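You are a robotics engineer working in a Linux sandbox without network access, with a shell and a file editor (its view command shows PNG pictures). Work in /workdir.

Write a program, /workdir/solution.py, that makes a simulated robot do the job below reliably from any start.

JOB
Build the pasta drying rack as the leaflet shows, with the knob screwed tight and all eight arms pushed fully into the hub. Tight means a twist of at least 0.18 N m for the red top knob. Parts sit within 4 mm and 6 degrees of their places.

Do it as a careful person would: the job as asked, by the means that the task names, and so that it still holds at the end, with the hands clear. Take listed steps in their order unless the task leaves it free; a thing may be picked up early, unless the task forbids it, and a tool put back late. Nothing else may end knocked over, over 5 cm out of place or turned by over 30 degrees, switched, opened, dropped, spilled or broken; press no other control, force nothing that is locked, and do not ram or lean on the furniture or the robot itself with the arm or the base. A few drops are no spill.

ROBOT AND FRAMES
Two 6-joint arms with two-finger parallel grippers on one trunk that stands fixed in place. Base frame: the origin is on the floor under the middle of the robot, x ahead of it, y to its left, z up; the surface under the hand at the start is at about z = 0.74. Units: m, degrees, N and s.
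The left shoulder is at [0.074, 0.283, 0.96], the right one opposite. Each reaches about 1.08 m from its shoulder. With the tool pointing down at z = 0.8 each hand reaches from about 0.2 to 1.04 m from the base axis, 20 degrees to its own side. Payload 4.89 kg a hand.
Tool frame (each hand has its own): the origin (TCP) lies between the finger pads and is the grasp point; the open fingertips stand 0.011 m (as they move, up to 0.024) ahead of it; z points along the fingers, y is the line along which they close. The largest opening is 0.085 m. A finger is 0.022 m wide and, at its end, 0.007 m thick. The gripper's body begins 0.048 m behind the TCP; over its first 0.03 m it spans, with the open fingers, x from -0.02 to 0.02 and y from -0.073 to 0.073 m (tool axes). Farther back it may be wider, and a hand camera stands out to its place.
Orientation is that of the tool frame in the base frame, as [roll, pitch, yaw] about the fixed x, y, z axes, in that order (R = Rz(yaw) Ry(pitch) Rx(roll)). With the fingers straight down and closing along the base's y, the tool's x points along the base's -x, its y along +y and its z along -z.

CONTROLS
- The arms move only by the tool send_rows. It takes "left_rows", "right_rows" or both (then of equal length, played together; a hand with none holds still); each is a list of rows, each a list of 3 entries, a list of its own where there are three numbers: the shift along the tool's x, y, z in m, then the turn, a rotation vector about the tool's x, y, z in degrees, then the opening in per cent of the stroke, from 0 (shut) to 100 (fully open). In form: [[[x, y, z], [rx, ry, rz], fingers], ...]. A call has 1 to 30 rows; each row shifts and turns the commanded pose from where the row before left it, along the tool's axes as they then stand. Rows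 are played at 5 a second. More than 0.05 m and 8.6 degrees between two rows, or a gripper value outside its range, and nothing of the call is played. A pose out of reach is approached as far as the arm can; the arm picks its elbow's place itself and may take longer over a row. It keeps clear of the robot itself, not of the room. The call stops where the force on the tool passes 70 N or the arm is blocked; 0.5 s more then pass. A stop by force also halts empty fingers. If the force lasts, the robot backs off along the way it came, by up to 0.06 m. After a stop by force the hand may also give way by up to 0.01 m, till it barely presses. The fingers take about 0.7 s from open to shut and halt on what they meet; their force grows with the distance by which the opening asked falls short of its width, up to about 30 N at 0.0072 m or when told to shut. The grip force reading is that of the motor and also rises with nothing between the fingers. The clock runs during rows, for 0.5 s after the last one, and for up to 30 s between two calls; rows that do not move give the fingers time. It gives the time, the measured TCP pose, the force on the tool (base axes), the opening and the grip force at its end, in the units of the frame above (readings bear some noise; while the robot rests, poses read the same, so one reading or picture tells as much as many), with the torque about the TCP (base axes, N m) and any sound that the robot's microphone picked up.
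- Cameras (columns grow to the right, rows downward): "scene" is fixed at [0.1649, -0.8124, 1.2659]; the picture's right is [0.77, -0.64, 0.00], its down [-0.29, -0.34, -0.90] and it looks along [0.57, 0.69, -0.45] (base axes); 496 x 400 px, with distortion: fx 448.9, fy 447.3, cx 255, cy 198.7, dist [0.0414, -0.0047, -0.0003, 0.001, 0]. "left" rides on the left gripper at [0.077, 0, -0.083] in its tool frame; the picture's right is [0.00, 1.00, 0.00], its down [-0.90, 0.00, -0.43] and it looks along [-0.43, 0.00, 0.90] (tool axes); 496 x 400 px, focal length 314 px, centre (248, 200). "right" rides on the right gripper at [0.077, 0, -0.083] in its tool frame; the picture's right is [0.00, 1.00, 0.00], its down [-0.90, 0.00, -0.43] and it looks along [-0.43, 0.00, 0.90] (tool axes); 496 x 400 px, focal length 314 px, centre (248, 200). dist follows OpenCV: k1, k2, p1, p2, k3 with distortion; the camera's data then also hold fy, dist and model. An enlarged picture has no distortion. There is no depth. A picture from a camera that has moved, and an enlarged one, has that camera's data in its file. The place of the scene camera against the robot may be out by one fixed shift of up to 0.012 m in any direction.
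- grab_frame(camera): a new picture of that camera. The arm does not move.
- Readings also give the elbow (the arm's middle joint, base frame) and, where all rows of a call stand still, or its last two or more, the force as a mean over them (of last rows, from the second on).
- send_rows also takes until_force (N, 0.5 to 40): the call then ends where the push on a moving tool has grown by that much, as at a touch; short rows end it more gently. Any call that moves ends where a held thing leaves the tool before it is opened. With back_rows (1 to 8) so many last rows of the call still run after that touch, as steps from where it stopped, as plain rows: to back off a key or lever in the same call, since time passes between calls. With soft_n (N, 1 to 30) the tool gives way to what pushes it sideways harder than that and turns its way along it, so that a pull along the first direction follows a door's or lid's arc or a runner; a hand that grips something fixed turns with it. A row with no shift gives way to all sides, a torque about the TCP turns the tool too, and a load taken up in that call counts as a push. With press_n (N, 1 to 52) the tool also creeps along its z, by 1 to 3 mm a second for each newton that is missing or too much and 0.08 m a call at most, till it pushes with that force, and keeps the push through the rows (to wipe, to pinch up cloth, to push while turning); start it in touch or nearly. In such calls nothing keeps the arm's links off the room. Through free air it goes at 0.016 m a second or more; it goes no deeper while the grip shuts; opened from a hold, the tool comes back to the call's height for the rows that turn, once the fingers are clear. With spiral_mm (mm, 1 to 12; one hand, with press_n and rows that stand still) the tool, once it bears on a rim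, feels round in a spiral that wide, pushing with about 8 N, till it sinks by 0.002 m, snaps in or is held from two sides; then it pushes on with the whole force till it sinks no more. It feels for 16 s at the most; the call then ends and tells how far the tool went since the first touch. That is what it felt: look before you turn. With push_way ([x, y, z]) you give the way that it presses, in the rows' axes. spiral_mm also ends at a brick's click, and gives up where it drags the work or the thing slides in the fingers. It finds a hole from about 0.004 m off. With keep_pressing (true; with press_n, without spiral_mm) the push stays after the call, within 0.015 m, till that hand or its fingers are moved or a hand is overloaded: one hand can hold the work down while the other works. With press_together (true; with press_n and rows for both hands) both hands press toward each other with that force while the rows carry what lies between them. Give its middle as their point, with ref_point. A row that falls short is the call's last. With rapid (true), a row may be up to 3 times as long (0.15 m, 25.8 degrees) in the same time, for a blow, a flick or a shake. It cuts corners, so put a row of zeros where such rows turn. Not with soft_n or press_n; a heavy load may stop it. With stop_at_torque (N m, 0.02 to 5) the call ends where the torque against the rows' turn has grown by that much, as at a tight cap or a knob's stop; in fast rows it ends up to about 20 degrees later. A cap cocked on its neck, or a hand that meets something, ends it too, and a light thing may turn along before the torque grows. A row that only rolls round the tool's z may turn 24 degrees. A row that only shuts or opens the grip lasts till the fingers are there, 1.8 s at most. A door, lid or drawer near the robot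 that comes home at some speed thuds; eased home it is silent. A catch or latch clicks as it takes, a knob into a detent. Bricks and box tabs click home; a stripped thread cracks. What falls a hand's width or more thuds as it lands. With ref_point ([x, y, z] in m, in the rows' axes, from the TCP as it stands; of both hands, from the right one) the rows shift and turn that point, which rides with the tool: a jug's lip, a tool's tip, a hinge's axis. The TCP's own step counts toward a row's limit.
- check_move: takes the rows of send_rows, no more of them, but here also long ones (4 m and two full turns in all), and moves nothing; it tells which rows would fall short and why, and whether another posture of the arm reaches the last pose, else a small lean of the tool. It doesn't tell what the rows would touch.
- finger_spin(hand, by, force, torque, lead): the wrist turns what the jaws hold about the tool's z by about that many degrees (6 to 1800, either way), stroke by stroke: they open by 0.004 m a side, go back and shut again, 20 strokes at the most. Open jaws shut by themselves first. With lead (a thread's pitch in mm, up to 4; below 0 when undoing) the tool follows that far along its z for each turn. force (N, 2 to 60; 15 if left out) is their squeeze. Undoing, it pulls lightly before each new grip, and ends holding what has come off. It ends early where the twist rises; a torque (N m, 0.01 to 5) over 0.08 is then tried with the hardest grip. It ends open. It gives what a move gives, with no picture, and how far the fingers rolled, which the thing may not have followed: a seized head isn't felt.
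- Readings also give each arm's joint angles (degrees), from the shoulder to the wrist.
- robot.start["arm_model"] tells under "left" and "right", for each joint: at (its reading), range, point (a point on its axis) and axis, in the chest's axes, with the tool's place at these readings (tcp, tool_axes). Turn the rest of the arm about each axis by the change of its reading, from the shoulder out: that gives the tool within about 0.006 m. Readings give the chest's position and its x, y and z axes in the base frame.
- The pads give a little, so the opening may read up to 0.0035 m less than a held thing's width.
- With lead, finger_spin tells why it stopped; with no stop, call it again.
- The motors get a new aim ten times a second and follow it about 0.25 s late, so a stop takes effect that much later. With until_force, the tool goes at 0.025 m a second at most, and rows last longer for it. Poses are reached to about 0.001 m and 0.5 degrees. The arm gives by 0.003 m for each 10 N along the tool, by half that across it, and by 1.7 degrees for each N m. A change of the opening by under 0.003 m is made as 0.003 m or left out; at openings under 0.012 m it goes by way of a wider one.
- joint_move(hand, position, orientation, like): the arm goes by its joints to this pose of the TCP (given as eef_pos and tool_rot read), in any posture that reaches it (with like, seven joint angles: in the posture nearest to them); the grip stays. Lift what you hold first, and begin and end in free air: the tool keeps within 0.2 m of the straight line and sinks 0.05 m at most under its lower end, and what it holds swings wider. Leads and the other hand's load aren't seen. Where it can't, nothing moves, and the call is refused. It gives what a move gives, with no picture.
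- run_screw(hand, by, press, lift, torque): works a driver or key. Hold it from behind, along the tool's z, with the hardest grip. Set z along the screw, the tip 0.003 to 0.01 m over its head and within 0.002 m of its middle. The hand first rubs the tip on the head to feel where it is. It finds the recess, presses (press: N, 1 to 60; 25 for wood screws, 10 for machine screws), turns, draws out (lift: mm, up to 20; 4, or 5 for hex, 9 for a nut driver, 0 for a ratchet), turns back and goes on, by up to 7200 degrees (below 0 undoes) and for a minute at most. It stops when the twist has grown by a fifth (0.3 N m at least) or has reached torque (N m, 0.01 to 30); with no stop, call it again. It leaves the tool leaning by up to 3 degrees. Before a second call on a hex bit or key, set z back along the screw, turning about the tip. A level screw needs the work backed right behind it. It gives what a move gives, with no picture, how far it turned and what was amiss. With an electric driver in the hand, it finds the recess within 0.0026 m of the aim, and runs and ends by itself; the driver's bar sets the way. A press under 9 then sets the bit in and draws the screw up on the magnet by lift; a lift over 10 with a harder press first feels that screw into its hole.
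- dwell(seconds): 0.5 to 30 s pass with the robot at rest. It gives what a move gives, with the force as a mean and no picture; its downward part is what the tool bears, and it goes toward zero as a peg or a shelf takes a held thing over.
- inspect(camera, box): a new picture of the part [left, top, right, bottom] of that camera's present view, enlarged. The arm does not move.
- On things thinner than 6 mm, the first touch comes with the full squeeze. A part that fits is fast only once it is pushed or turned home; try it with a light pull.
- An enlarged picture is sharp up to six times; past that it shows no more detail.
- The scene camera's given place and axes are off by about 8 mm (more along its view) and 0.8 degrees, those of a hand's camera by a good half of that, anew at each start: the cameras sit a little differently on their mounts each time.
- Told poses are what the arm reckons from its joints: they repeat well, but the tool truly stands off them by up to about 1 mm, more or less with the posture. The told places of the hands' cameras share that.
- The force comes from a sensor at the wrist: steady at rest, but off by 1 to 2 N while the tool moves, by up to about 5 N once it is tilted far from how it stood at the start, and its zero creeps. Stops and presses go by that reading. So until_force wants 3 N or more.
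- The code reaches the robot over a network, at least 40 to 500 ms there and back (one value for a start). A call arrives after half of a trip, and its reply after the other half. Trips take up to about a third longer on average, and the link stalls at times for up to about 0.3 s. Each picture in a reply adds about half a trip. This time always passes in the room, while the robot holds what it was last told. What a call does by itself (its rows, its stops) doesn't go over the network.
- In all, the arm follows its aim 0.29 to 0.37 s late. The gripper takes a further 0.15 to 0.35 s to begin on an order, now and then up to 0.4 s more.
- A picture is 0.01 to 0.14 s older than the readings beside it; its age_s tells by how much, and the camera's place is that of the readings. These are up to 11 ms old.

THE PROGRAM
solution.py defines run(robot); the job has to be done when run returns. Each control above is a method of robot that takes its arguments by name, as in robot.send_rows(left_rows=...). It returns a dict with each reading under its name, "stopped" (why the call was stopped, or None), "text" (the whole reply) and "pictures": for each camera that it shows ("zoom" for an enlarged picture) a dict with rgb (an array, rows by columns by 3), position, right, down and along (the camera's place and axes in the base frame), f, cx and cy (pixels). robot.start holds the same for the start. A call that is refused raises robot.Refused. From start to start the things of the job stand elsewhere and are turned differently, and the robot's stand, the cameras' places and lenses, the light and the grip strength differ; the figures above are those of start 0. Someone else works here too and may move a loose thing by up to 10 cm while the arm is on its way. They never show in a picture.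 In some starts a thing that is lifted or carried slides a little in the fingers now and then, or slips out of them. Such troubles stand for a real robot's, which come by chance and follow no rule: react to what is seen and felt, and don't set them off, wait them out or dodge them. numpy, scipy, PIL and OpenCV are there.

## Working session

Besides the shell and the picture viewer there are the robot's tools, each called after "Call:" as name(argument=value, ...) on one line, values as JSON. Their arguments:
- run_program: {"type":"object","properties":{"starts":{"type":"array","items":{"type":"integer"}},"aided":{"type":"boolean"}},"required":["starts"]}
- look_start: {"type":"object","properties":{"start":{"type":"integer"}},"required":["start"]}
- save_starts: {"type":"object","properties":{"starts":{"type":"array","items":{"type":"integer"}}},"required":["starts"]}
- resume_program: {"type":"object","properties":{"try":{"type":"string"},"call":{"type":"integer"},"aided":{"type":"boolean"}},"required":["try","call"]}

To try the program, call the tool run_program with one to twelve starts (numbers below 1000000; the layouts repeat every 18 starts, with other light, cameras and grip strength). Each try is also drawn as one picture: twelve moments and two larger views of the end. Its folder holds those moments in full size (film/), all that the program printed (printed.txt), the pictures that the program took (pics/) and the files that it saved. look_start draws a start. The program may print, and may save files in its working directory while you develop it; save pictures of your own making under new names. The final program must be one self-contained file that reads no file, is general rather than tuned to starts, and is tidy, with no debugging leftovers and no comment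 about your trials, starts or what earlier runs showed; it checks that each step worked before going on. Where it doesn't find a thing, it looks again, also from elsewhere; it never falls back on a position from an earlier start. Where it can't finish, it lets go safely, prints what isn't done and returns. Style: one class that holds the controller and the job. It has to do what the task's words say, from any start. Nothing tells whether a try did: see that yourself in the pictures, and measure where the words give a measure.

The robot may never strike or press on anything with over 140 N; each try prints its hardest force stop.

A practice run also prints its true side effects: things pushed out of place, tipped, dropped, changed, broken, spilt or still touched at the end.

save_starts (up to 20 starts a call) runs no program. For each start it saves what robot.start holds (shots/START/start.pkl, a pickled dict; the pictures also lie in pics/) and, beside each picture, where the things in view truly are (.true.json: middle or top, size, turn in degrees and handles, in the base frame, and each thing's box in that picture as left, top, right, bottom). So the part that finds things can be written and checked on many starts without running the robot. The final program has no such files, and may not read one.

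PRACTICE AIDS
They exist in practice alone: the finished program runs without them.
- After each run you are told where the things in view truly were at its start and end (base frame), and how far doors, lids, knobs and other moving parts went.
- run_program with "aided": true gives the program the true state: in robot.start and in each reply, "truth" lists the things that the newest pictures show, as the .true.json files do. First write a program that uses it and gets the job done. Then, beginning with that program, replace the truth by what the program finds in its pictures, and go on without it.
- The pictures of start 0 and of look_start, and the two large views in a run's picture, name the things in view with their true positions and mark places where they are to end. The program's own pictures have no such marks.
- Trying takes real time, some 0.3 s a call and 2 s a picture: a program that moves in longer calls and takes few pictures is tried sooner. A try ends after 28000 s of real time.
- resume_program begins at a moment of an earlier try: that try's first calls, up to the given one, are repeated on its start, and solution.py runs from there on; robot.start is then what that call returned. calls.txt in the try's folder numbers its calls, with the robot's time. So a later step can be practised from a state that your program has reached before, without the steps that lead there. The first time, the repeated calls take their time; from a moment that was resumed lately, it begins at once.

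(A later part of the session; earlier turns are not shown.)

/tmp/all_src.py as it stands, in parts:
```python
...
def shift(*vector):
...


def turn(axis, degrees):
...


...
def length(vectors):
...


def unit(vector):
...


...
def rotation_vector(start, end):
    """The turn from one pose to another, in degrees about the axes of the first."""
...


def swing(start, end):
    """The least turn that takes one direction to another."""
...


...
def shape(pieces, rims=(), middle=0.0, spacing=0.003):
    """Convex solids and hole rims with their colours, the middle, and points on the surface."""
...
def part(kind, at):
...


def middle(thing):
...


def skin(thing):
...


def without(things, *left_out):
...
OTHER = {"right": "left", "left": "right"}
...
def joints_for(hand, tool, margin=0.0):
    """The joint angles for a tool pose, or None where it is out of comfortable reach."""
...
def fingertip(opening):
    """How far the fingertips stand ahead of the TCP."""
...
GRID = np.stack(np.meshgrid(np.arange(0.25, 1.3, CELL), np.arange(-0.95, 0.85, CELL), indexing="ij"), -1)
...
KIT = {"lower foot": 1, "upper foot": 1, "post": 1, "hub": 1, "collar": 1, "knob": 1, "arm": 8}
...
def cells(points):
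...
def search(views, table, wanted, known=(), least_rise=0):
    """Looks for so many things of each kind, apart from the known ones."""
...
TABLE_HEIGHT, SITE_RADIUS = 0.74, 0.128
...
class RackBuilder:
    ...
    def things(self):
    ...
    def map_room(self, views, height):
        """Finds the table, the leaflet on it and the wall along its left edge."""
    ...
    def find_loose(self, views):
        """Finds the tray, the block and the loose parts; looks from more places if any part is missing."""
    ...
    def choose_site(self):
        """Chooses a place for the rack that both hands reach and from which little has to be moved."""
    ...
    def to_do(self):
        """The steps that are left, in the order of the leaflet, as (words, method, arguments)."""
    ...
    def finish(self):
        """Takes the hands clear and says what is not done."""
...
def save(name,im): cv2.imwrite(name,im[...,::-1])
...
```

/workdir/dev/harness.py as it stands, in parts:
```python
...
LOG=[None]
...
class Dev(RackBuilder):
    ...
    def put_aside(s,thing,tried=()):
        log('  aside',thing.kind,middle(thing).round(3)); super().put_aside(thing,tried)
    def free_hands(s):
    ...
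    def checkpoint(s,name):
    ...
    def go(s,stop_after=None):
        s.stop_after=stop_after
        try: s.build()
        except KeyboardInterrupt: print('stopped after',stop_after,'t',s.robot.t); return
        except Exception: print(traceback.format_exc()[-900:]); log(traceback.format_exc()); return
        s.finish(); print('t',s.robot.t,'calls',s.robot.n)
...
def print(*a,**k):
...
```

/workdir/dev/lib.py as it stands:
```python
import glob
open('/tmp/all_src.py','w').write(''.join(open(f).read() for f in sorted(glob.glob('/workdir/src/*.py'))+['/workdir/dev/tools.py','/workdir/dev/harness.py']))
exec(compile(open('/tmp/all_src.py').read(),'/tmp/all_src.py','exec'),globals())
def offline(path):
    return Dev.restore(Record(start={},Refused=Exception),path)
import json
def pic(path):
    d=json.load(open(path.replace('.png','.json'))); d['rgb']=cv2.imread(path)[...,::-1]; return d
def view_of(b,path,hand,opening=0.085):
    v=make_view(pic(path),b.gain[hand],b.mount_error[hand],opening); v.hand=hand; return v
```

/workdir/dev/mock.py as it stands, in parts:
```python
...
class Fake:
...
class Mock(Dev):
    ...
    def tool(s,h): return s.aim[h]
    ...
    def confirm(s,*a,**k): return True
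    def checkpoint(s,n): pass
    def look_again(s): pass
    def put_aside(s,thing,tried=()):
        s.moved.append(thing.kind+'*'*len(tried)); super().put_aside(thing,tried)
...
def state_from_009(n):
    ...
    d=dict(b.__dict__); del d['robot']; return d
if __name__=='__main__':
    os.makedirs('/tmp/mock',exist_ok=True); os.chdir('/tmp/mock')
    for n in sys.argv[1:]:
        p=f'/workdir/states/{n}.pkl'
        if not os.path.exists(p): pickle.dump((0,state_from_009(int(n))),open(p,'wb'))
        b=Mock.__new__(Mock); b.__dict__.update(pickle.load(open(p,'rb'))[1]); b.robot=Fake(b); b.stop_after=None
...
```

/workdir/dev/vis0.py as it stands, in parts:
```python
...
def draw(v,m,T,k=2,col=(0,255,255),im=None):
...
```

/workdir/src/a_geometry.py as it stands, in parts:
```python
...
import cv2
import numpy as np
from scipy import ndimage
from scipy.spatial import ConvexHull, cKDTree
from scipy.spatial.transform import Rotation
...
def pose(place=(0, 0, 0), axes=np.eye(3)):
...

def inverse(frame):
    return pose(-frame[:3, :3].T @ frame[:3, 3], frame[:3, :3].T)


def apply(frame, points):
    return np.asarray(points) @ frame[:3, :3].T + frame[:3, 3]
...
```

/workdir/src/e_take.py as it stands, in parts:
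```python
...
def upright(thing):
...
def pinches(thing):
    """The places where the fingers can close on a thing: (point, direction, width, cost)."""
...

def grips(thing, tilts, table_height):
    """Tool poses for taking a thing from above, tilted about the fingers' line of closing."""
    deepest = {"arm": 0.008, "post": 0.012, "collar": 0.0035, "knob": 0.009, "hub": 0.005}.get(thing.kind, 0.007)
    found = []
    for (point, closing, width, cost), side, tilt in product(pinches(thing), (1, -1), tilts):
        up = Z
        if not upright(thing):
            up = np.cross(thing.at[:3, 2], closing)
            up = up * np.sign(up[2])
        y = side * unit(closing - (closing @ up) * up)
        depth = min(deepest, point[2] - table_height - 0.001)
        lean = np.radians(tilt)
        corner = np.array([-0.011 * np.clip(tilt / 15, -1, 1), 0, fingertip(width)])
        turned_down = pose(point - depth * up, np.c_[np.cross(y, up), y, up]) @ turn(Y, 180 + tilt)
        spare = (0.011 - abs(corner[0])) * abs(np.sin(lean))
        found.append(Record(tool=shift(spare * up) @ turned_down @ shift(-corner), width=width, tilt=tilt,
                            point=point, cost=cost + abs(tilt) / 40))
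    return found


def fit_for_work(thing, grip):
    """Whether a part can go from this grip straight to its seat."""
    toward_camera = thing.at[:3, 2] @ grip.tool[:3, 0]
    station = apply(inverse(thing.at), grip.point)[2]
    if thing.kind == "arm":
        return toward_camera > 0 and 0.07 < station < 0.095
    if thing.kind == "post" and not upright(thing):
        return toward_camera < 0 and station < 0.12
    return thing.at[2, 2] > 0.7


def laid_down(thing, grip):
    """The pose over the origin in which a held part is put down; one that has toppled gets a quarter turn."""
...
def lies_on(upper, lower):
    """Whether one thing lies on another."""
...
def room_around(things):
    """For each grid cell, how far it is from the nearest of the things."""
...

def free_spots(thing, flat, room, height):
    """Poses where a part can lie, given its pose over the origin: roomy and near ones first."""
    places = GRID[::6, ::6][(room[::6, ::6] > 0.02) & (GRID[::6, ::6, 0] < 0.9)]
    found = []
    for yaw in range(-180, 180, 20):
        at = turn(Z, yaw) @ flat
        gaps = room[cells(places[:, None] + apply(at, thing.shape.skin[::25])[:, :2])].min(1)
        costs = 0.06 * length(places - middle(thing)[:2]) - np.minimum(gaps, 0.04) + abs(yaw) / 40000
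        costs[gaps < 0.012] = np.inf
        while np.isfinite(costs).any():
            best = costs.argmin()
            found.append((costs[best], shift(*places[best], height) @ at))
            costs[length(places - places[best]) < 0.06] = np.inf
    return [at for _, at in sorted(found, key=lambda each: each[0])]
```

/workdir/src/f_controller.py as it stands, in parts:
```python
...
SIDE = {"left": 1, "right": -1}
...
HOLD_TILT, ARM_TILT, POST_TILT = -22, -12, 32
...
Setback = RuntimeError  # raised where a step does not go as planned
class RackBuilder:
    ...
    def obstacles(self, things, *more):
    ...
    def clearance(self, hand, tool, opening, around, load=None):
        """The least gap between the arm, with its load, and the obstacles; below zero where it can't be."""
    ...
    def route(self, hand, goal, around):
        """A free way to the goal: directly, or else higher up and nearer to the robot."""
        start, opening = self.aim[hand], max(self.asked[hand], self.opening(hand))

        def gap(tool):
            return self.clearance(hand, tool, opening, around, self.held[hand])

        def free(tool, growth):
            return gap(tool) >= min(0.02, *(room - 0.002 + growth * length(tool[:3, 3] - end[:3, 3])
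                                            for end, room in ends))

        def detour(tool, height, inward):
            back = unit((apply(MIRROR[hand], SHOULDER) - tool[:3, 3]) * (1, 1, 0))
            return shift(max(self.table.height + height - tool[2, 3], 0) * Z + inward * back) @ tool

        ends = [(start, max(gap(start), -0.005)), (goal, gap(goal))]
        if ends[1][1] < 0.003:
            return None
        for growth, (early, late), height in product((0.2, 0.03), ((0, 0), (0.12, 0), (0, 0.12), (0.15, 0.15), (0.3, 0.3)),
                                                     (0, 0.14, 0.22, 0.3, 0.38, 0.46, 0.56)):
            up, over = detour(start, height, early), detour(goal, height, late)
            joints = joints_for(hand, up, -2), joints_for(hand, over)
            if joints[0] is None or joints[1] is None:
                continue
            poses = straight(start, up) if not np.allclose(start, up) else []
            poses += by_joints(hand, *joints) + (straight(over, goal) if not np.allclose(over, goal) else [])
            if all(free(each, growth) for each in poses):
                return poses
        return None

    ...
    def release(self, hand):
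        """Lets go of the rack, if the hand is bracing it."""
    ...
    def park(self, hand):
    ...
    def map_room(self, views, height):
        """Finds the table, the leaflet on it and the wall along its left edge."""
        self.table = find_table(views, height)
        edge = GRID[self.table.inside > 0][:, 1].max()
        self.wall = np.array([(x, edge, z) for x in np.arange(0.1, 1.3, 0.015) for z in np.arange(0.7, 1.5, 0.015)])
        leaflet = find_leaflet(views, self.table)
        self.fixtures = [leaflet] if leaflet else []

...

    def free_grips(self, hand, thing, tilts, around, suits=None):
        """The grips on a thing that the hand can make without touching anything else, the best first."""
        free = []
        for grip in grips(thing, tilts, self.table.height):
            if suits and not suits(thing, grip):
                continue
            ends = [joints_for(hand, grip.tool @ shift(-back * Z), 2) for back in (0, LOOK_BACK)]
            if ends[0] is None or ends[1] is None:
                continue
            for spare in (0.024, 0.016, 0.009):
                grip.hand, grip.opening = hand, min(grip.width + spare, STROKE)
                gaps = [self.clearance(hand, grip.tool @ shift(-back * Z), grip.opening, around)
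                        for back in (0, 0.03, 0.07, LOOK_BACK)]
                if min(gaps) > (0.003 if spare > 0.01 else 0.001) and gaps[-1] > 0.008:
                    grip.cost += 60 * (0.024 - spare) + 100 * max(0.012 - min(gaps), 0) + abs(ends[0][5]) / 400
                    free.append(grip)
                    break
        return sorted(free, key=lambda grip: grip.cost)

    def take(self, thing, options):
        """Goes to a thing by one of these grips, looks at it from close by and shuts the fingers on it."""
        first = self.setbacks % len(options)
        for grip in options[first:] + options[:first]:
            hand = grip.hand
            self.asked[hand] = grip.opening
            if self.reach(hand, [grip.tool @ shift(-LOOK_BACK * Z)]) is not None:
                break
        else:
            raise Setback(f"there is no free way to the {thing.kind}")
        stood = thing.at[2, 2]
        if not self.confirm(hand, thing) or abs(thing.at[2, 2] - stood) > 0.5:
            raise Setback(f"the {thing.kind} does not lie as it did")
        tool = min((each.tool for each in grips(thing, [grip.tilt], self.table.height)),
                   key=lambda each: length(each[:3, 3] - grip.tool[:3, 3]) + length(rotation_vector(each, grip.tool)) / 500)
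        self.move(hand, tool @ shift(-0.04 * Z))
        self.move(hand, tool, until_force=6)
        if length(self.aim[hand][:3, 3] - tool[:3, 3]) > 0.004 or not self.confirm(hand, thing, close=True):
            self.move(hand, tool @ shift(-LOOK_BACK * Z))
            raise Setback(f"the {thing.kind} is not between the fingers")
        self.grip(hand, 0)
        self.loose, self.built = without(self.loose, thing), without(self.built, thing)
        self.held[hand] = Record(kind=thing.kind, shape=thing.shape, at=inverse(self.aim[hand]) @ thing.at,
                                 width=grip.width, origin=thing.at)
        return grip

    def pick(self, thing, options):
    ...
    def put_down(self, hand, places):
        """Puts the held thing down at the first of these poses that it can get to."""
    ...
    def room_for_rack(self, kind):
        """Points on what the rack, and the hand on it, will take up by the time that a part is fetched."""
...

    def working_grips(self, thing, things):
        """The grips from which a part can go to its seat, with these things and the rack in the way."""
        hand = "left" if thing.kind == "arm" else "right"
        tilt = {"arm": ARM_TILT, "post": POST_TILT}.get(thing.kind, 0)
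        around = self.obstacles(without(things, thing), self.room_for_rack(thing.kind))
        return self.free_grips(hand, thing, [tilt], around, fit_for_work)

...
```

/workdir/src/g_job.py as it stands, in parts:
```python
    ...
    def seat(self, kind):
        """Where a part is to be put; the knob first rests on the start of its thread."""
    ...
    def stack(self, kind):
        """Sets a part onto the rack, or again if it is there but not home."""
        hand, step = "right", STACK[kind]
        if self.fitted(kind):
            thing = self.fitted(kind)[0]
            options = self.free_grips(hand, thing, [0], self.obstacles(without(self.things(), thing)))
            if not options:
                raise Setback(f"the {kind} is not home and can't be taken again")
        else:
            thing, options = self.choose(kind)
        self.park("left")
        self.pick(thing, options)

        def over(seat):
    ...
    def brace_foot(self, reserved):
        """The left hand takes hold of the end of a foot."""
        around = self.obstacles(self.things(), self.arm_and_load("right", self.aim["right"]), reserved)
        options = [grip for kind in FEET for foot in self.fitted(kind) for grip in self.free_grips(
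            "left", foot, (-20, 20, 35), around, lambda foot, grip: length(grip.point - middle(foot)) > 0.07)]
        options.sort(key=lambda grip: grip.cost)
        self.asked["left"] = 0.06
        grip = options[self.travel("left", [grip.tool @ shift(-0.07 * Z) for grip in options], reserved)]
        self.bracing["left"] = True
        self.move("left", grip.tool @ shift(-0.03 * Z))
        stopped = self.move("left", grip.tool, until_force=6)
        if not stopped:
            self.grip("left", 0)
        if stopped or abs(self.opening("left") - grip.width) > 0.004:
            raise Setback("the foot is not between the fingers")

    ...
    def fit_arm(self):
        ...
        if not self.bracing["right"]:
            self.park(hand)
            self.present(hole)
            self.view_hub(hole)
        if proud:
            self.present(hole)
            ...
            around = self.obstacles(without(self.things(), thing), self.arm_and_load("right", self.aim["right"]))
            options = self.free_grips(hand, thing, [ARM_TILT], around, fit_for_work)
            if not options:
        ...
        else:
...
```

View /workdir/m.png

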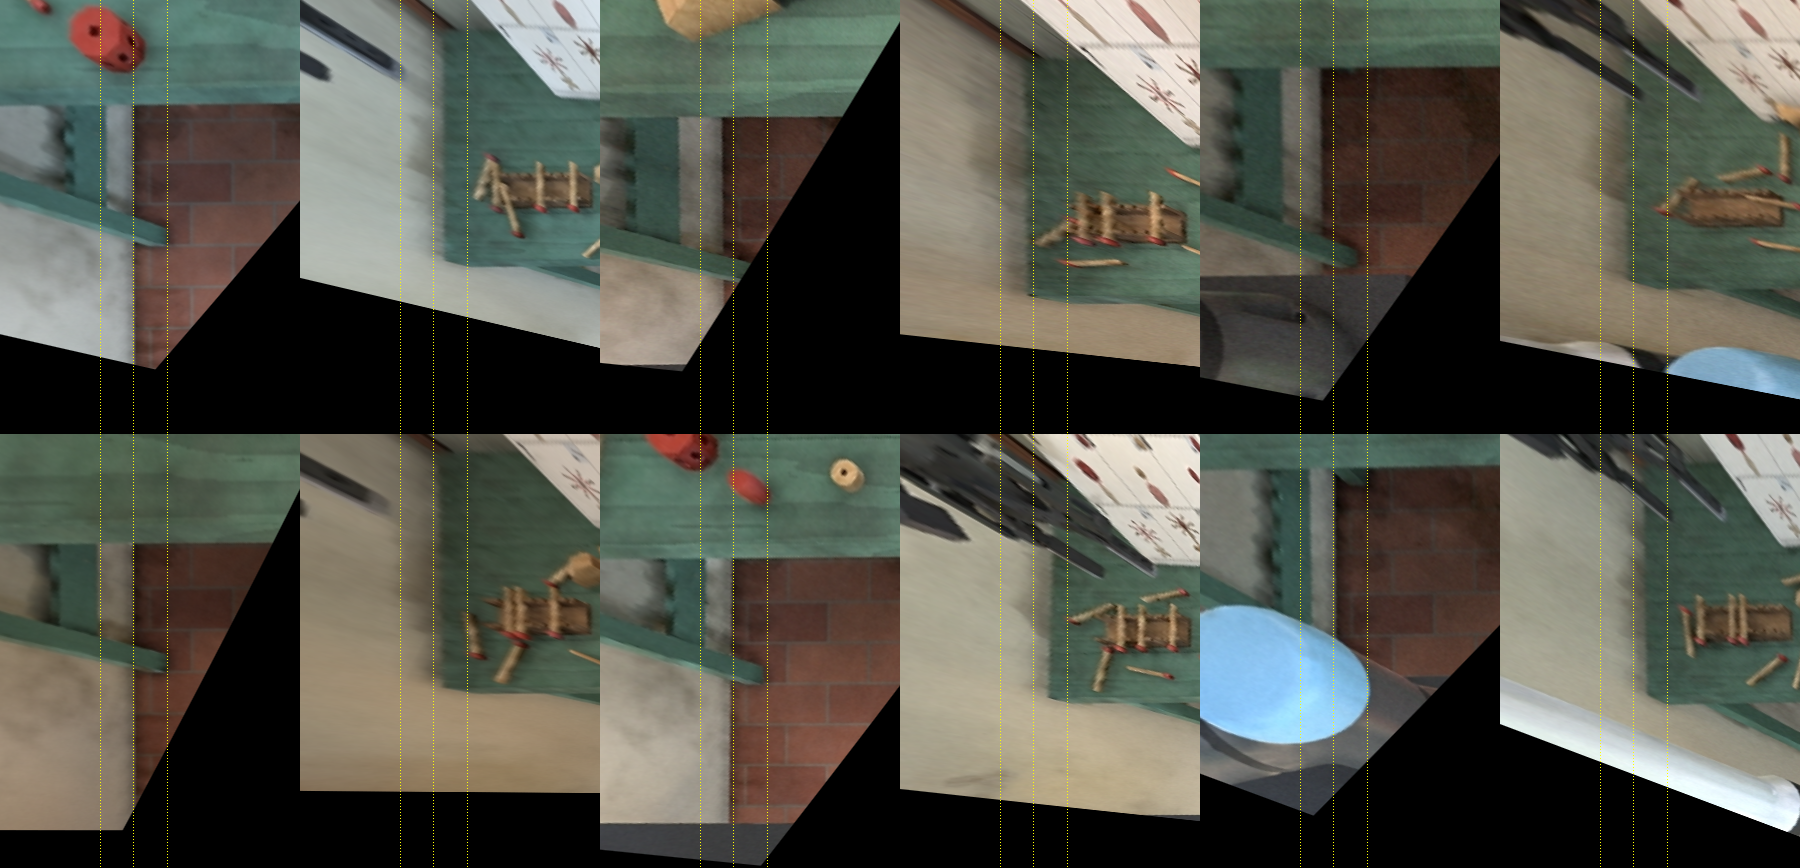

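```bash
cd /workdir; python3 - <<'EOF'
import re
p='src/f_controller.py'; s=open(p).read()
s=s.replace("edge = GRID[self.table.inside > 0][:, 1].max()\n","edge = GRID[self.table.inside > 0][:, 1].max() + 0.012\n")
s=s.replace('''        def free(tool, growth):
            return gap(tool) >= min(0.02, *(room - 0.002 + growth * length(tool[:3, 3] - end[:3, 3])
                                            for end, room in ends))
''','''        def free(tool, enough, growth):
            return gap(tool) >= min(enough, *(room - 0.002 + growth * length(tool[:3, 3] - end[:3, 3])
                                              for end, room in ends))
''')
s=s.replace('''        for growth, (early, late), height in product((0.2, 0.03), ((0, 0), (0.12, 0), (0, 0.12), (0.15, 0.15), (0.3, 0.3)),
                                                     (0, 0.14, 0.22, 0.3, 0.38, 0.46, 0.56)):
''','''        for care, (early, late), height in product(((0.02, 0.2), (0.008, 0.03)),
                                                   ((0, 0), (0.12, 0), (0, 0.12), (0.15, 0.15), (0.3, 0.3)),
                                                   (0, 0.14, 0.22, 0.3, 0.38, 0.46, 0.56)):
''')
s=s.replace("free(each, growth)","free(each, *care)")
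open(p,'w').write(s)
EOF
rm states/*; (python3 dev/mock.py 0 19 21 22 23 > /tmp/a.txt 2>&1 &  python3 dev/mock.py 25 27 29 31 17 > /tmp/b.txt 2>&1; wait); cut -c1-250 /tmp/a.txt /tmp/b.txt | uniq -c
```

```text
      1 == 0 [ 0.71 -0.11] t in things))
      1                                                           ~~~~~~~~^^^^^^^^^^^^^^^^^^^^^^^^^^^^^^^^^^^^^^^^^^^^^^^^^^^^^^^^^^^^^^^^^^^^^^^^^^^^^^^^^^^^^^^^^^^^^^^^^^^^^^^^^^^^^^^^^^^^^^^^^^^^^^^^^^^^^^^^^^^^^^^^^^^^^^^^^^^^^^^^^^^^^^^^^^^^^^^^^^^^^^^^
      1   File "/tmp/all_src.py", line 1822, in <genexpr>
      1     log(f'  [{s.robot.n}] {name}',getattr(view,'hand',''),' '.join((f"{t.kind}:{getattr(t,'match',0):.2f}/{getattr(t,'seen',0)}"+(off_truth(t,s.robot.truth) if name!='stock' else '')) if hasattr(t,'shape') else str(np.round(np.array(t)*(1000 if np.ab
      1                                                                        ^^^^^^
      1 AttributeError: 'numpy.float64' object has no attribute 'kind'
      1 
      1    moved ['post', 'knob', 'arm', 'arm', 'arm', 'arm'] cpu 18
      1 == 19 [ 0.64 -0.14] Setback: the arm can't be moved to a better place.
      5 Setback: the arm can't be moved to a better place.
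      1 Not done: lay down the lower foot, fit the upper foot, fit the post, fit the hub, fit the collar, fit the knob, tighten the knob, push in arm 1, push in arm 2, push in arm 3, push in arm 4, push in arm 5, push in arm 6, push in arm 7, push in arm 8.
      1 t 358.6000000000001 calls 193
      1    moved ['knob', 'arm', 'arm', 'arm', 'arm', 'arm*', 'arm', 'arm*', 'arm', 'arm*', 'arm', 'arm*', 'arm', 'arm*', 'arm', 'arm*', 'arm', 'arm*', 'arm', 'arm*', 'arm', 'arm*', 'arm', 'arm*', 'arm', 'arm*', 'arm', 'arm*', 'arm', 'arm*', 'arm', 'arm*', '
      1 == 21 [ 0.66 -0.15] t in things))
      1                                                           ~~~~~~~~^^^^^^^^^^^^^^^^^^^^^^^^^^^^^^^^^^^^^^^^^^^^^^^^^^^^^^^^^^^^^^^^^^^^^^^^^^^^^^^^^^^^^^^^^^^^^^^^^^^^^^^^^^^^^^^^^^^^^^^^^^^^^^^^^^^^^^^^^^^^^^^^^^^^^^^^^^^^^^^^^^^^^^^^^^^^^^^^^^^^^^^^
      1   File "/tmp/all_src.py", line 1822, in <genexpr>
      1     log(f'  [{s.robot.n}] {name}',getattr(view,'hand',''),' '.join((f"{t.kind}:{getattr(t,'match',0):.2f}/{getattr(t,'seen',0)}"+(off_truth(t,s.robot.truth) if name!='stock' else '')) if hasattr(t,'shape') else str(np.round(np.array(t)*(1000 if np.ab
      1                                                                        ^^^^^^
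      1 AttributeError: 'numpy.float64' object has no attribute 'kind'
      1 
      1    moved ['post', 'upper foot', 'collar'] cpu 18
      1 == 22 [ 0.72 -0.18] Setback: the lower foot is not in the fingers as it should be.
      6 Setback: the right hand has no free way.
      1 Not done: lay down the lower foot, fit the upper foot, fit the post, fit the hub, fit the collar, fit the knob, tighten the knob, push in arm 1, push in arm 2, push in arm 3, push in arm 4, push in arm 5, push in arm 6, push in arm 7, push in arm 8.
      1 t 370.6000000000002 calls 216
      1    moved ['post', 'lower foot*', 'post', 'lower foot*', 'post', 'lower foot*', 'post', 'lower foot*', 'post', 'lower foot*', 'post', 'lower foot*', 'post', 'lower foot*', 'post', 'lower foot*', 'post', 'lower foot*', 'post', 'lower foot*', 'post', 'l
      1 Traceback (most recent call last):
      1   File "/workdir/dev/mock.py", line 53, in <module>
      1     if not os.path.exists(p): pickle.dump((0,state_from_009(int(n))),open(p,'wb'))
      1                                              ~~~~~~~~~~~~~~^^^^^^^^
      1   File "/workdir/dev/mock.py", line 46, in state_from_009
      1     b.map_room(V,0.74); b.find_loose(V); del b.note
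      1                         ~~~~~~~~~~~~^^^
      1   File "/tmp/all_src.py", line 1113, in find_loose
      1     self.park(OTHER[hand])
      1     ~~~~~~~~~^^^^^^^^^^^^^
      1   File "/tmp/all_src.py", line 1014, in park
      1     self.release(hand)
      1     ~~~~~~~~~~~~^^^^^^
      1   File "/tmp/all_src.py", line 1008, in release
      1     if self.bracing[hand]:
      1        ^^^^^^^^^^^^
      1 AttributeError: 'Mock' object has no attribute 'bracing'
      1 == 25 [ 0.71 -0.23]    watch -30 (-10, -100) 1
      1 t in things))
      1                                                           ~~~~~~~~^^^^^^^^^^^^^^^^^^^^^^^^^^^^^^^^^^^^^^^^^^^^^^^^^^^^^^^^^^^^^^^^^^^^^^^^^^^^^^^^^^^^^^^^^^^^^^^^^^^^^^^^^^^^^^^^^^^^^^^^^^^^^^^^^^^^^^^^^^^^^^^^^^^^^^^^^^^^^^^^^^^^^^^^^^^^^^^^^^^^^^^^
      1   File "/tmp/all_src.py", line 1822, in <genexpr>
      1     log(f'  [{s.robot.n}] {name}',getattr(view,'hand',''),' '.join((f"{t.kind}:{getattr(t,'match',0):.2f}/{getattr(t,'seen',0)}"+(off_truth(t,s.robot.truth) if name!='stock' else '')) if hasattr(t,'shape') else str(np.round(np.array(t)*(1000 if np.ab
      1                                                                        ^^^^^^
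      1 AttributeError: 'numpy.float64' object has no attribute 'kind'
      1 
      1    moved ['post', 'upper foot', 'lower foot', 'arm'] cpu 4
      1 == 27 [ 0.68 -0.14] ~~~~~~~~~^^^^^^^^^^^^^^^^^^^^^^^^^^^^^^^^^^^^^^^^^^^^^^^^^^^^^^^^^^^^^^^^^^^^^^^^^^^^^^^^^^^^^^
      1   File "/tmp/all_src.py", line 1215, in put_down
      1     tool = tools[self.travel(hand, [shift(0.055 * Z) @ each for each in tools])]
      1                  ~~~~~~~~~~~^^^^^^^^^^^^^^^^^^^^^^^^^^^^^^^^^^^^^^^^^^^^^^^^^^^
      1   File "/tmp/all_src.py", line 999, in travel
      1     number = self.reach(hand, goals, *reserved)
      1   File "/tmp/all_src.py", line 994, in reach
      1     self.send(hand, [*poses, goal])
      1     ~~~~~~~~~^^^^^^^^^^^^^^^^^^^^^^
      1   File "/workdir/dev/mock.py", line 16, in send
      1     assert length(p[:3,3]-last[:3,3])<=0.05 and length(rotation_vector(last,p))<=8.6,('long row',length(p[:3,3]-last[:3,3]),length(rotation_vector(last,p)))
      1            ^^^^^^^^^^^^^^^^^^^^^^^^^^^^^^^^^^^^^^^^^^^^^^^^^^^^^^^^^^^^^^^^^^^^^^^^^
      1 AssertionError: ('long row', np.float64(0.06381184261210997), np.float64(6.681433086630896))
      1 
      1    moved ['upper foot', 'arm', 'arm', 'arm', 'arm*', 'arm', 'arm*', 'arm', 'arm*', 'arm', 'arm*', 'arm', 'arm*', 'arm', 'arm*', 'arm', 'arm*', 'arm', 'arm*', 'arm', 'arm*', 'arm', 'arm*', 'arm', 'arm*', 'arm', 'arm*', 'arm', 'arm*', 'arm', 'arm*', 'a
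      1 == 29 [ 0.67 -0.13]    watch -30 (-10, -100) 1
      1 t in things))
      1                                                           ~~~~~~~~^^^^^^^^^^^^^^^^^^^^^^^^^^^^^^^^^^^^^^^^^^^^^^^^^^^^^^^^^^^^^^^^^^^^^^^^^^^^^^^^^^^^^^^^^^^^^^^^^^^^^^^^^^^^^^^^^^^^^^^^^^^^^^^^^^^^^^^^^^^^^^^^^^^^^^^^^^^^^^^^^^^^^^^^^^^^^^^^^^^^^^^^
      1   File "/tmp/all_src.py", line 1822, in <genexpr>
      1     log(f'  [{s.robot.n}] {name}',getattr(view,'hand',''),' '.join((f"{t.kind}:{getattr(t,'match',0):.2f}/{getattr(t,'seen',0)}"+(off_truth(t,s.robot.truth) if name!='stock' else '')) if hasattr(t,'shape') else str(np.round(np.array(t)*(1000 if np.ab
      1                                                                        ^^^^^^
      1 AttributeError: 'numpy.float64' object has no attribute 'kind'
      1 
      1    moved ['arm', 'arm', 'collar'] cpu 13
      1 == 31 [ 0.7  -0.07] t in things))
      1                                                           ~~~~~~~~^^^^^^^^^^^^^^^^^^^^^^^^^^^^^^^^^^^^^^^^^^^^^^^^^^^^^^^^^^^^^^^^^^^^^^^^^^^^^^^^^^^^^^^^^^^^^^^^^^^^^^^^^^^^^^^^^^^^^^^^^^^^^^^^^^^^^^^^^^^^^^^^^^^^^^^^^^^^^^^^^^^^^^^^^^^^^^^^^^^^^^^^
      1   File "/tmp/all_src.py", line 1822, in <genexpr>
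      1     log(f'  [{s.robot.n}] {name}',getattr(view,'hand',''),' '.join((f"{t.kind}:{getattr(t,'match',0):.2f}/{getattr(t,'seen',0)}"+(off_truth(t,s.robot.truth) if name!='stock' else '')) if hasattr(t,'shape') else str(np.round(np.array(t)*(1000 if np.ab
      1                                                                        ^^^^^^
      1 AttributeError: 'numpy.float64' object has no attribute 'kind'
      1 
      1    moved ['post', 'arm', 'arm'] cpu 5
      1 == 17 [ 0.69 -0.07] Setback: the arm can't be moved to a better place.
      5 Setback: the arm can't be moved to a better place.
      1 Not done: lay down the lower foot, fit the upper foot, fit the post, fit the hub, fit the collar, fit the knob, tighten the knob, push in arm 1, push in arm 2, push in arm 3, push in arm 4, push in arm 5, push in arm 6, push in arm 7, push in arm 8.
      1 t 29.6 calls 11
      1    moved ['arm', 'lower foot*', 'arm', 'arm*', 'arm', 'arm*', 'arm', 'arm*', 'arm', 'arm*', 'arm', 'arm*', 'arm', 'arm*'] cpu 64
```

```bash
cd /workdir; python3 - <<'EOF'
p='dev/harness.py'; s=open(p).read()
s=s.replace("hasattr(t,'shape')","hasattr(t,'kind')")
s=s.replace("print(traceback.format_exc()[-900:])","print('\\n'.join(l[:150] for l in traceback.format_exc().split('\\n') if '^^' not in l)[-700:])")
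open(p,'w').write(s)
p='src/a_geometry.py'; s=open(p).read()
s=s.replace('''def inverse(frame):
    return pose(-frame[:3, :3].T @ frame[:3, 3], frame[:3, :3].T)


''','')
s=s.replace("import numpy as np\n","import numpy as np\nfrom numpy.linalg import inv as inverse\n")
open(p,'w').write(s)
p='dev/mock.py'; s=open(p).read()
s=s.replace("b.map_room(V,0.74); b.find_loose(V); del b.note","b.map_room(V,0.74); F=search(V,b.table,dict(KIT,tray=1,block=1),b.fixtures); b.loose=[t for t in F if t.kind in KIT]; b.fixtures+=[t for t in F if t.kind not in KIT]; b.rack=None; del b.note")
s=s.replace("if __name__=='__main__':\n",'''def draw(b,title=''):
    k=1000; im=np.full((750,1250,3),60,np.uint8); px=lambda P:np.c_[(0.62-P[:,1])*k,(1.12-P[:,0])*k].astype(np.int32)
    for p in px(GRID[abs(b.table.inside)<0.004]): cv2.circle(im,tuple(map(int,p)),1,(0,160,0))
    for t in sorted(b.things(),key=lambda t:middle(t)[2]):
        for so in t.shape.solids:
            h=cv2.convexHull(px(apply(t.at,so.corners))); cv2.fillConvexPoly(im,h,{'red':(220,40,40),'wood':(210,170,110) if t.kind in KIT else (130,100,70)}.get(so.colour,(220,220,220))); cv2.polylines(im,[h],True,(0,0,0))
        if t.kind=='lower foot': cv2.putText(im,'L',tuple(map(int,px(middle(t)[None])[0])),0,0.8,(0,0,255),2)
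    cv2.circle(im,tuple(map(int,px(b.rack[None,:3,3])[0])),int(SITE_RADIUS*k),(255,255,0),2); cv2.putText(im,str(title),(20,60),0,2,(255,255,0),3)
    return cv2.resize(im,None,fx=.5,fy=.5,interpolation=cv2.INTER_AREA)
def load(n):
    p=f'/workdir/states/{n}.pkl'
    if not os.path.exists(p):
        d=state_from_009(int(n)); pickle.dump((0,d),open(p,'wb'))
    b=Mock.__new__(Mock); b.__dict__.update(pickle.load(open(p,'rb'))[1]); b.robot=Fake(b); b.stop_after=None
    b.reply={'time_s':0,'left_wrist_force':[0,0,0],'stopped':None}; b.open=dict(b.asked); b.moved=[]
    LOG[0]=open(f'/tmp/mock/{n}.txt','w'); b.choose_site(); return b
if __name__=='__main__':
''')
i=s.index("        p=f'/workdir/states/{n}.pkl'\n        if not os.path.exists(p): pickle")
s=s[:i]+'''        t=time.time(); b=load(n); lib.PATIENCE=1; save(f'{n}.png',draw(b,n))
        print('==',n,b.rack[:2,3].round(2),end=' '); b.go(); print('   moved',' '.join(b.moved)[:150],f'cpu {time.time()-t:.0f}'); save(f'{n}e.png',draw(b,n))
'''
s=s.replace("    def checkpoint(s,n): pass\n","    def checkpoint(s,n): pass\n    def finish(s): print('left',len(s.to_do()),end=' ')\n")
open(p,'w').write(s)
EOF
cat > dev/mockall.sh <<'EOF'
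#!/bin/bash
cd /workdir; A=(); B=(); i=0
for n in "$@"; do if ((i++%2)); then B+=($n); else A+=($n); fi; done
export OMP_NUM_THREADS=1 OPENBLAS_NUM_THREADS=1
python3 dev/mock.py "${A[@]}" > /tmp/a.txt 2>&1 & sleep 1; python3 dev/mock.py "${B[@]}" > /tmp/b.txt 2>&1; wait
cut -c1-200 /tmp/a.txt /tmp/b.txt | uniq
EOF
chmod +x dev/mockall.sh; rm -f states/23.pkl; dev/mockall.sh 0 19 21 22 23 25 27 29 31 17; cd /tmp/mock; python3 /workdir/dev/mont.py 3 1 19.png 22.png 27.png 19e.png 22e.png 27e.png 17.png 17e.png 23.png; ls m.png /workdir/m.png -la
```

```text
== 0 [ 0.71 -0.11] left 0 t 807.5999999999988 calls 290
   moved post knob arm arm arm arm cpu 25
== 21 [ 0.66 -0.15] left 0 t 726.7999999999988 calls 256
   moved post upper foot collar cpu 28
== 23 [ 0.66 -0.09] Setback: no upper foot is to be seen.
left 14 t 816.9999999999994 calls 474
   moved arm arm arm* arm arm* arm arm* arm arm* arm arm* arm arm* arm arm* arm arm* arm arm* arm arm* arm arm* arm arm* arm arm* arm arm* arm arm* arm arm* ar cpu 185
== 27 [ 0.68 -0.14]    watch -30 (-10, -100) 1
left 0 t 1233.1999999999998 calls 538
   moved upper foot arm arm arm arm* arm arm* arm arm* arm arm* arm arm* arm arm* arm arm* arm arm* arm arm* arm arm* arm arm* arm arm* arm arm* arm arm* arm a cpu 82
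== 31 [ 0.7  -0.07] left 0 t 732.799999999999 calls 258
   moved post arm arm cpu 10
== 19 [ 0.64 -0.14]    watch -30 (-10, -100) 0
Setback: the arm can't be moved to a better place.
left 2 t 4492.000000000021 calls 2450
   moved knob arm arm arm arm arm* arm arm* arm arm* arm arm* arm arm* arm arm* arm arm* arm arm* arm arm* arm arm* arm arm* arm arm* arm arm* arm arm* arm arm cpu 430
== 22 [ 0.72 -0.18] Setback: no post can be taken.
left 13 t 1473.599999999998 calls 856
   moved post lower foot* post lower foot* post lower foot* post lower foot* post lower foot* post lower foot* post lower foot* post lower foot* post lower foo cpu 66
== 25 [ 0.71 -0.23]    watch -30 (-10, -100) 1
left 0 t 752.9999999999986 calls 267
   moved post upper foot lower foot arm cpu 9
== 29 [ 0.67 -0.13]    watch -30 (-10, -100) 1
left 0 t 705.5999999999989 calls 256
   moved arm arm collar cpu 12
== 17 [ 0.69 -0.07] Setback: the arm can't be moved to a better place.
left 15 t 23.6 calls 10
   moved arm lower foot* arm arm* cpu 9
-rw-r--r-- 1 agent agent 254182 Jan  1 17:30 /workdir/m.pngls: cannot access 'm.png': No such file or directory
```

View /workdir/m.png

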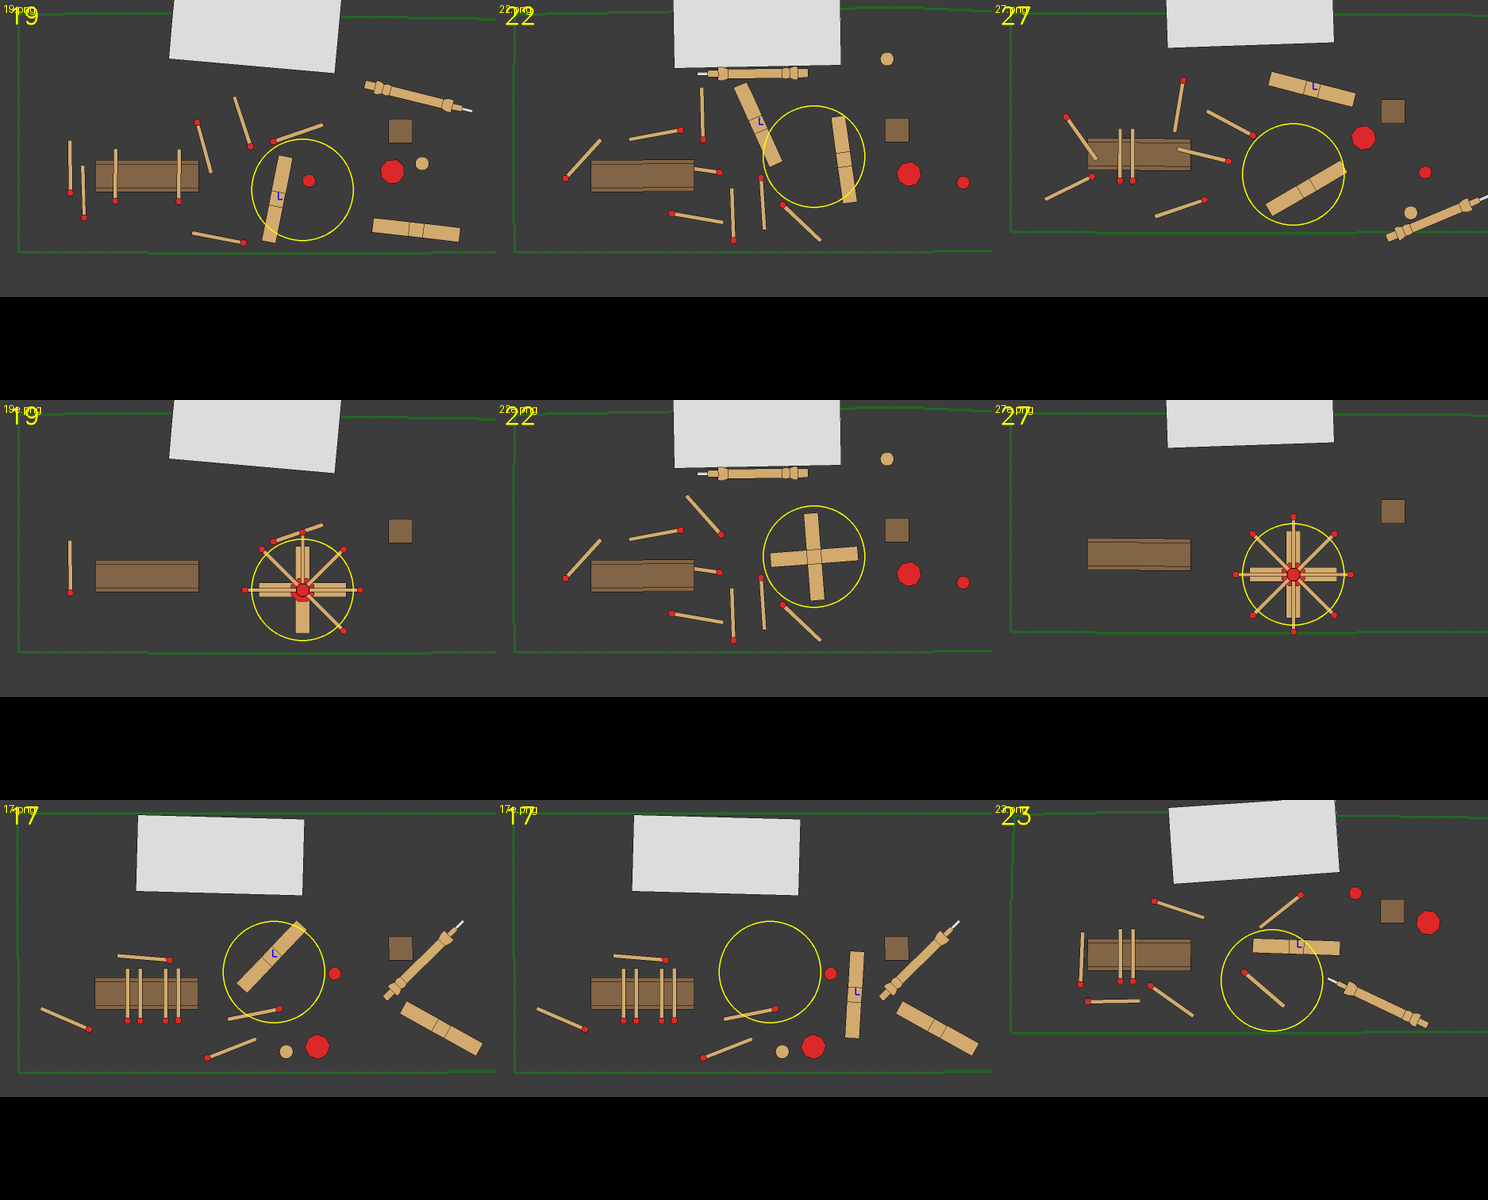

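```bash
cd /tmp/mock; for n in 19 22 27 23 17; do echo == $n; grep aside $n.txt | head -10 | tr '\n' ';'; echo; done
```

```text
== 19
  aside knob [ 0.664 -0.159  0.756];  aside arm [0.809 0.008 0.748];  aside arm [0.519 0.067 0.744];  aside arm [0.632 0.409 0.747];  aside arm [0.696 0.443 0.747];  aside arm [0.574 0.418 0.746];  aside arm [0.696 0.443 0.747];  aside arm [0.574 0.418 0.746];  aside arm [0.696 0.443 0.747];  aside arm [0.574 0.418 0.746];
== 22
  aside post [ 0.934 -0.035  0.753];  aside lower foot [ 0.805 -0.041  0.752];  aside post [ 0.934 -0.035  0.753];  aside lower foot [0.79  0.004 0.754];  aside post [ 0.934 -0.035  0.753];  aside lower foot [0.79  0.004 0.754];  aside post [ 0.934 -0.035  0.753];  aside lower foot [0.79  0.004 0.754];  aside post [ 0.934 -0.035  0.753];  aside lower foot [0.79  0.004 0.754];
== 27
  aside upper foot [ 0.644 -0.173  0.754];  aside arm [0.595 0.143 0.745];  aside arm [0.855 0.148 0.745];  aside arm [0.807 0.017 0.749];  aside arm [0.88  0.166 0.746];  aside arm [0.807 0.017 0.749];  aside arm [0.88  0.166 0.746];  aside arm [0.807 0.017 0.749];  aside arm [0.88  0.166 0.746];  aside arm [0.807 0.017 0.749];
== 23
  aside arm [ 0.644 -0.063  0.749];  aside arm [0.716 0.395 0.748];  aside arm [0.612 0.316 0.747];  aside arm [0.716 0.395 0.748];  aside arm [0.61  0.31  0.746];  aside arm [0.716 0.395 0.748];  aside arm [0.61  0.31  0.746];  aside arm [0.716 0.395 0.748];  aside arm [0.61  0.31  0.746];  aside arm [0.716 0.395 0.748];
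== 17
  aside arm [ 0.58  -0.023  0.751];  aside lower foot [ 0.724 -0.065  0.755];  aside arm [ 0.58  -0.023  0.751];  aside arm [0.491 0.039 0.75 ];
```

```bash
cd /workdir; python3 - <<'EOF'
p='src/e_take.py'; s=open(p).read()
a=s.index("def grips("); b=s.index("def fit_for_work")
s=s[:a]+'''def grips(thing, table_height, tilts, leans=(0,)):
    """Tool poses for taking a thing from above: tilted about the line of closing, leaning about a lying axis."""
    deepest = {"arm": 0.008, "post": 0.012, "collar": 0.0035, "knob": 0.009, "hub": 0.005}.get(thing.kind, 0.007)
    found = []
    for (point, closing, width, cost), side, tilt, lean in product(pinches(thing), (1, -1), tilts, leans):
        up = Z
        if not upright(thing):
            closing = apply(turn(thing.at[:3, 2], lean), closing)
            up = np.cross(thing.at[:3, 2], closing)
            up = up * np.sign(up[2])
        elif lean:
            continue
        y = side * unit(closing - (closing @ up) * up)
        depth = min(deepest, point[2] - table_height - 0.001 - abs(y[2]) * (width / 2 + 0.011))
        if depth < 0.0015:
            continue
        corner = np.array([-0.011 * np.clip(tilt / 15, -1, 1), 0, fingertip(width)])
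        turned_down = pose(point - depth * up, np.c_[np.cross(y, up), y, up]) @ turn(Y, 180 + tilt)
        spare = (0.011 - abs(corner[0])) * abs(np.sin(np.radians(tilt)))
        found.append(Record(tool=shift(spare * up) @ turned_down @ shift(-corner), width=width, tilt=tilt,
                            lean=lean, point=point, cost=cost + abs(tilt) / 40 + abs(lean) / 4))
    return found


'''+s[b:]
a=s.index("def free_spots(")
s=s[:a]+'''def free_spots(thing, flat, room, near):
    """Poses where a part can lie, given its pose over the origin: roomy ones near a point first."""
    places = GRID[::6, ::6][(room[::6, ::6] > 0.02) & (GRID[::6, ::6, 0] < 0.9)]
    found = []
    for yaw in range(-180, 180, 20):
        at = turn(Z, yaw) @ flat
        gaps = room[cells(places[:, None] + apply(at, thing.shape.skin[::25])[:, :2])].min(1)
        costs = 0.08 * length(places - near[:2]) - np.minimum(gaps, 0.04) + abs(yaw) / 40000
        costs[gaps < 0.012] = np.inf
        while np.isfinite(costs).any():
            best = costs.argmin()
            found.append((costs[best], shift(*places[best], near[2]) @ at))
            costs[length(places - places[best]) < 0.06] = np.inf
    return [at for _, at in sorted(found, key=lambda each: each[0])]


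'''
open(p,'w').write(s)

p='src/f_controller.py'; s=open(p).read()
s=s.replace('''    def free_grips(self, hand, thing, tilts, around, suits=None):''','''    def free_grips(self, hand, thing, around, tilts=(0,), leans=(0,), suits=None):''')
s=s.replace("for grip in grips(thing, tilts, self.table.height):","for grip in grips(thing, self.table.height, tilts, leans):")
s=s.replace('''        tool = min((each.tool for each in grips(thing, [grip.tilt], self.table.height)),
                   key=lambda each: length(each[:3, 3] - grip.tool[:3, 3]) + length(rotation_vector(each, grip.tool)) / 500)
''','''        tool = min((each.tool for each in grips(thing, self.table.height, [grip.tilt], [grip.lean])), default=grip.tool,
                   key=lambda at: length((at - grip.tool)[:3, 3]) + length(rotation_vector(at, grip.tool)) / 500)
''')
a=s.index("    def working_grips(")
s=s[:a]+'''    def working_grips(self, thing, around):
        """The grips from which a part can go to its seat."""
        hand = "left" if thing.kind == "arm" else "right"
        tilt = {"arm": ARM_TILT, "post": POST_TILT}.get(thing.kind, 0)
        return self.free_grips(hand, thing, around, [tilt], suits=fit_for_work)

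    def any_grips(self, thing, others):
        """The best grip of each sort on a part, with either hand."""
        around, sorts = self.obstacles(others), {}
        for leans in ((0,), (-25, -9, 9, 25)):
            for hand in SIDE:
                for grip in self.free_grips(hand, thing, around, (0, -20, 20, -33, 35, 57), leans):
                    sorts.setdefault((hand, grip.tilt, grip.lean, grip.tool[:3, 0] @ thing.at[:3, 2] > 0), grip)
            if len(sorts) > 3:
                break
        return sorted(sorts.values(), key=lambda grip: grip.cost)

    def burden(self, thing):
        return [other for other in without(self.loose, thing) if lies_on(other, thing)]

    def better_places(self, thing, grip):
        """A few poses to which this grip can bring a part, and at which it is ready for its turn."""
        others = without(self.things(), thing)
        flat, held = laid_down(thing, grip), inverse(thing.at) @ grip.tool
        if flat[2, 2] < -0.7:
            return []
        now, later = self.obstacles(others), self.obstacles(others, self.room_for_rack(thing.kind))
        room = np.minimum.reduce([room_around(others), self.table.inside - 0.03,
                                  length(GRID - self.rack[:2, 3]) - SITE_RADIUS])
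        toppled = thing.kind not in ("arm", "post") and flat[2, 2] < 0.7
        found, failed = [], 0
        for at in free_spots(thing, flat, room, self.rack[:3, 3] + (0.36 if thing.kind == "arm" else -0.28) * Y):
            tools = [at @ held, at @ held @ shift(-0.07 * Z), shift(0.055 * Z) @ at @ held]
            if all(joints_for(grip.hand, tool, 4) is not None for tool in tools) and all(
                    self.clearance(grip.hand, tool, grip.width + 0.01, now) > 0.008 for tool in tools):
                if toppled or any(each.cost < 1.6 for each in self.working_grips(part(thing.kind, at), later)):
                    found.append(at)
                else:
                    failed += 1
            if len(found) == 3 or failed > (30 if found else 400):
                break
        return found

    def put_aside(self, thing, tried=()):
        """Moves a part to a better place, or first another one that hinders that; says whether it found a way."""
        hinderers, others = self.burden(thing), without(self.things(), thing)
        options = [] if hinderers else self.any_grips(thing, others)
        for grip in options[self.setbacks:] + options[:self.setbacks]:
            places = self.better_places(thing, grip)
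            if places:
                self.release(grip.hand)
                self.park(OTHER[grip.hand])
                before = thing.at
                self.pick(thing, [grip])
                roll = swing(before[2, :3] * (1, 1, 0), thing.at[2, :3] * (1, 1, 0))
                self.put_down(grip.hand, [at if upright(thing) else at @ inverse(roll) for at in places])
                return True
        if not hinderers and not options:
            own = cKDTree(skin(thing))
            nearest = sorted(without(self.loose, thing), key=lambda other: own.query(skin(other))[0].min())
            hinderers = next((nearest[:count] for count in (1, 2, 3)
                              if self.any_grips(thing, without(others, *nearest[:count]))), [])
        return any(self.put_aside(other, (*tried, thing)) for other in without(hinderers, *tried))

    def clear_site(self):
        """Moves away what lies where the rack turns, and what could not be taken later on."""
        def on_site(thing):
            return thing.kind != "lower foot" and length(skin(thing)[:, :2] - self.rack[:2, 3]).min() < SITE_RADIUS

        def awkward(thing):
            around = self.obstacles(self.fixtures, self.room_for_rack(thing.kind))
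            return on_site(thing) or not self.working_grips(thing, around)

        for _ in range(len(self.loose)):
            if not any(map(self.put_aside, filter(awkward, self.loose))):
                break
        if any(map(on_site, self.loose)):
            raise Setback("the rack's place can't be cleared")

    def choose(self, kind):
        """A loose part of this kind and the grips for it; what hinders is moved first."""
        for _ in range(5):
            things = sorted((thing for thing in self.loose if thing.kind == kind),
                            key=lambda thing: length(middle(thing) - self.rack[:3, 3]))
            for thing in things:
                around = self.obstacles(without(self.things(), thing), self.room_for_rack(kind))
                options = [] if self.burden(thing) else self.working_grips(thing, around)
                if options:
                    return thing, options
            if not any(map(self.put_aside, things)):
                break
        raise Setback(f"no {kind} can be taken" if things else f"no {kind} is to be seen")

'''
open(p,'w').write(s)
p='src/g_job.py'; s=open(p).read()
s=s.replace("self.free_grips(hand, thing, [0], self.obstacles(without(self.things(), thing)))","self.free_grips(hand, thing, self.obstacles(without(self.things(), thing)))")
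s=s.replace('''"left", foot, (-20, 20, 35), around, lambda foot''','''"left", foot, around, (-20, 20, 35), suits=lambda foot''')
s=s.replace("self.free_grips(hand, thing, [ARM_TILT], around, fit_for_work)","self.working_grips(thing, around)")
open(p,'w').write(s)
for p in ('dev/harness.py','dev/mock.py'):
    s=open(p).read(); s=s.replace("; super().put_aside(","; return super().put_aside("); open(p,'w').write(s)
EOF
rm -f states/23.pkl; dev/mockall.sh 0 19 21 22 23 25 27 29 31 17
```

```text
== 0 [ 0.71 -0.11] left 0 t 797.7999999999988 calls 290
   moved post knob arm arm arm arm cpu 13
== 21 [ 0.66 -0.15] left 0 t 731.7999999999989 calls 256
   moved post upper foot collar cpu 12
== 23 [ 0.66 -0.09] Setback: no upper foot is to be seen.
left 14 t 39.6 calls 21
   moved arm arm arm arm arm cpu 34
== 27 [ 0.68 -0.14] left 0 t 817.999999999999 calls 289
   moved upper foot arm arm arm arm arm arm arm arm cpu 27
== 31 [ 0.7  -0.07] left 0 t 734.3999999999991 calls 258
   moved post arm arm cpu 10
== 19 [ 0.64 -0.14]    watch -30 (-10, -100) 0
left 0 t 782.9999999999991 calls 285
   moved knob arm arm arm arm arm cpu 16
== 22 [ 0.72 -0.18]    watch -30 (-10, -100) 0
left 0 t 816.399999999999 calls 305
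   moved post upper foot arm arm arm arm arm collar cpu 17
== 25 [ 0.71 -0.23]    watch -30 (-10, -100) 1
left 0 t 745.9999999999987 calls 267
   moved post upper foot lower foot arm cpu 11
== 29 [ 0.67 -0.13]    watch -30 (-10, -100) 1
left 0 t 708.999999999999 calls 256
   moved arm arm collar cpu 15
== 17 [ 0.69 -0.07] Setback: the rack's place can't be cleared.
left 15 t 0 calls 0
   moved arm cpu 5
```

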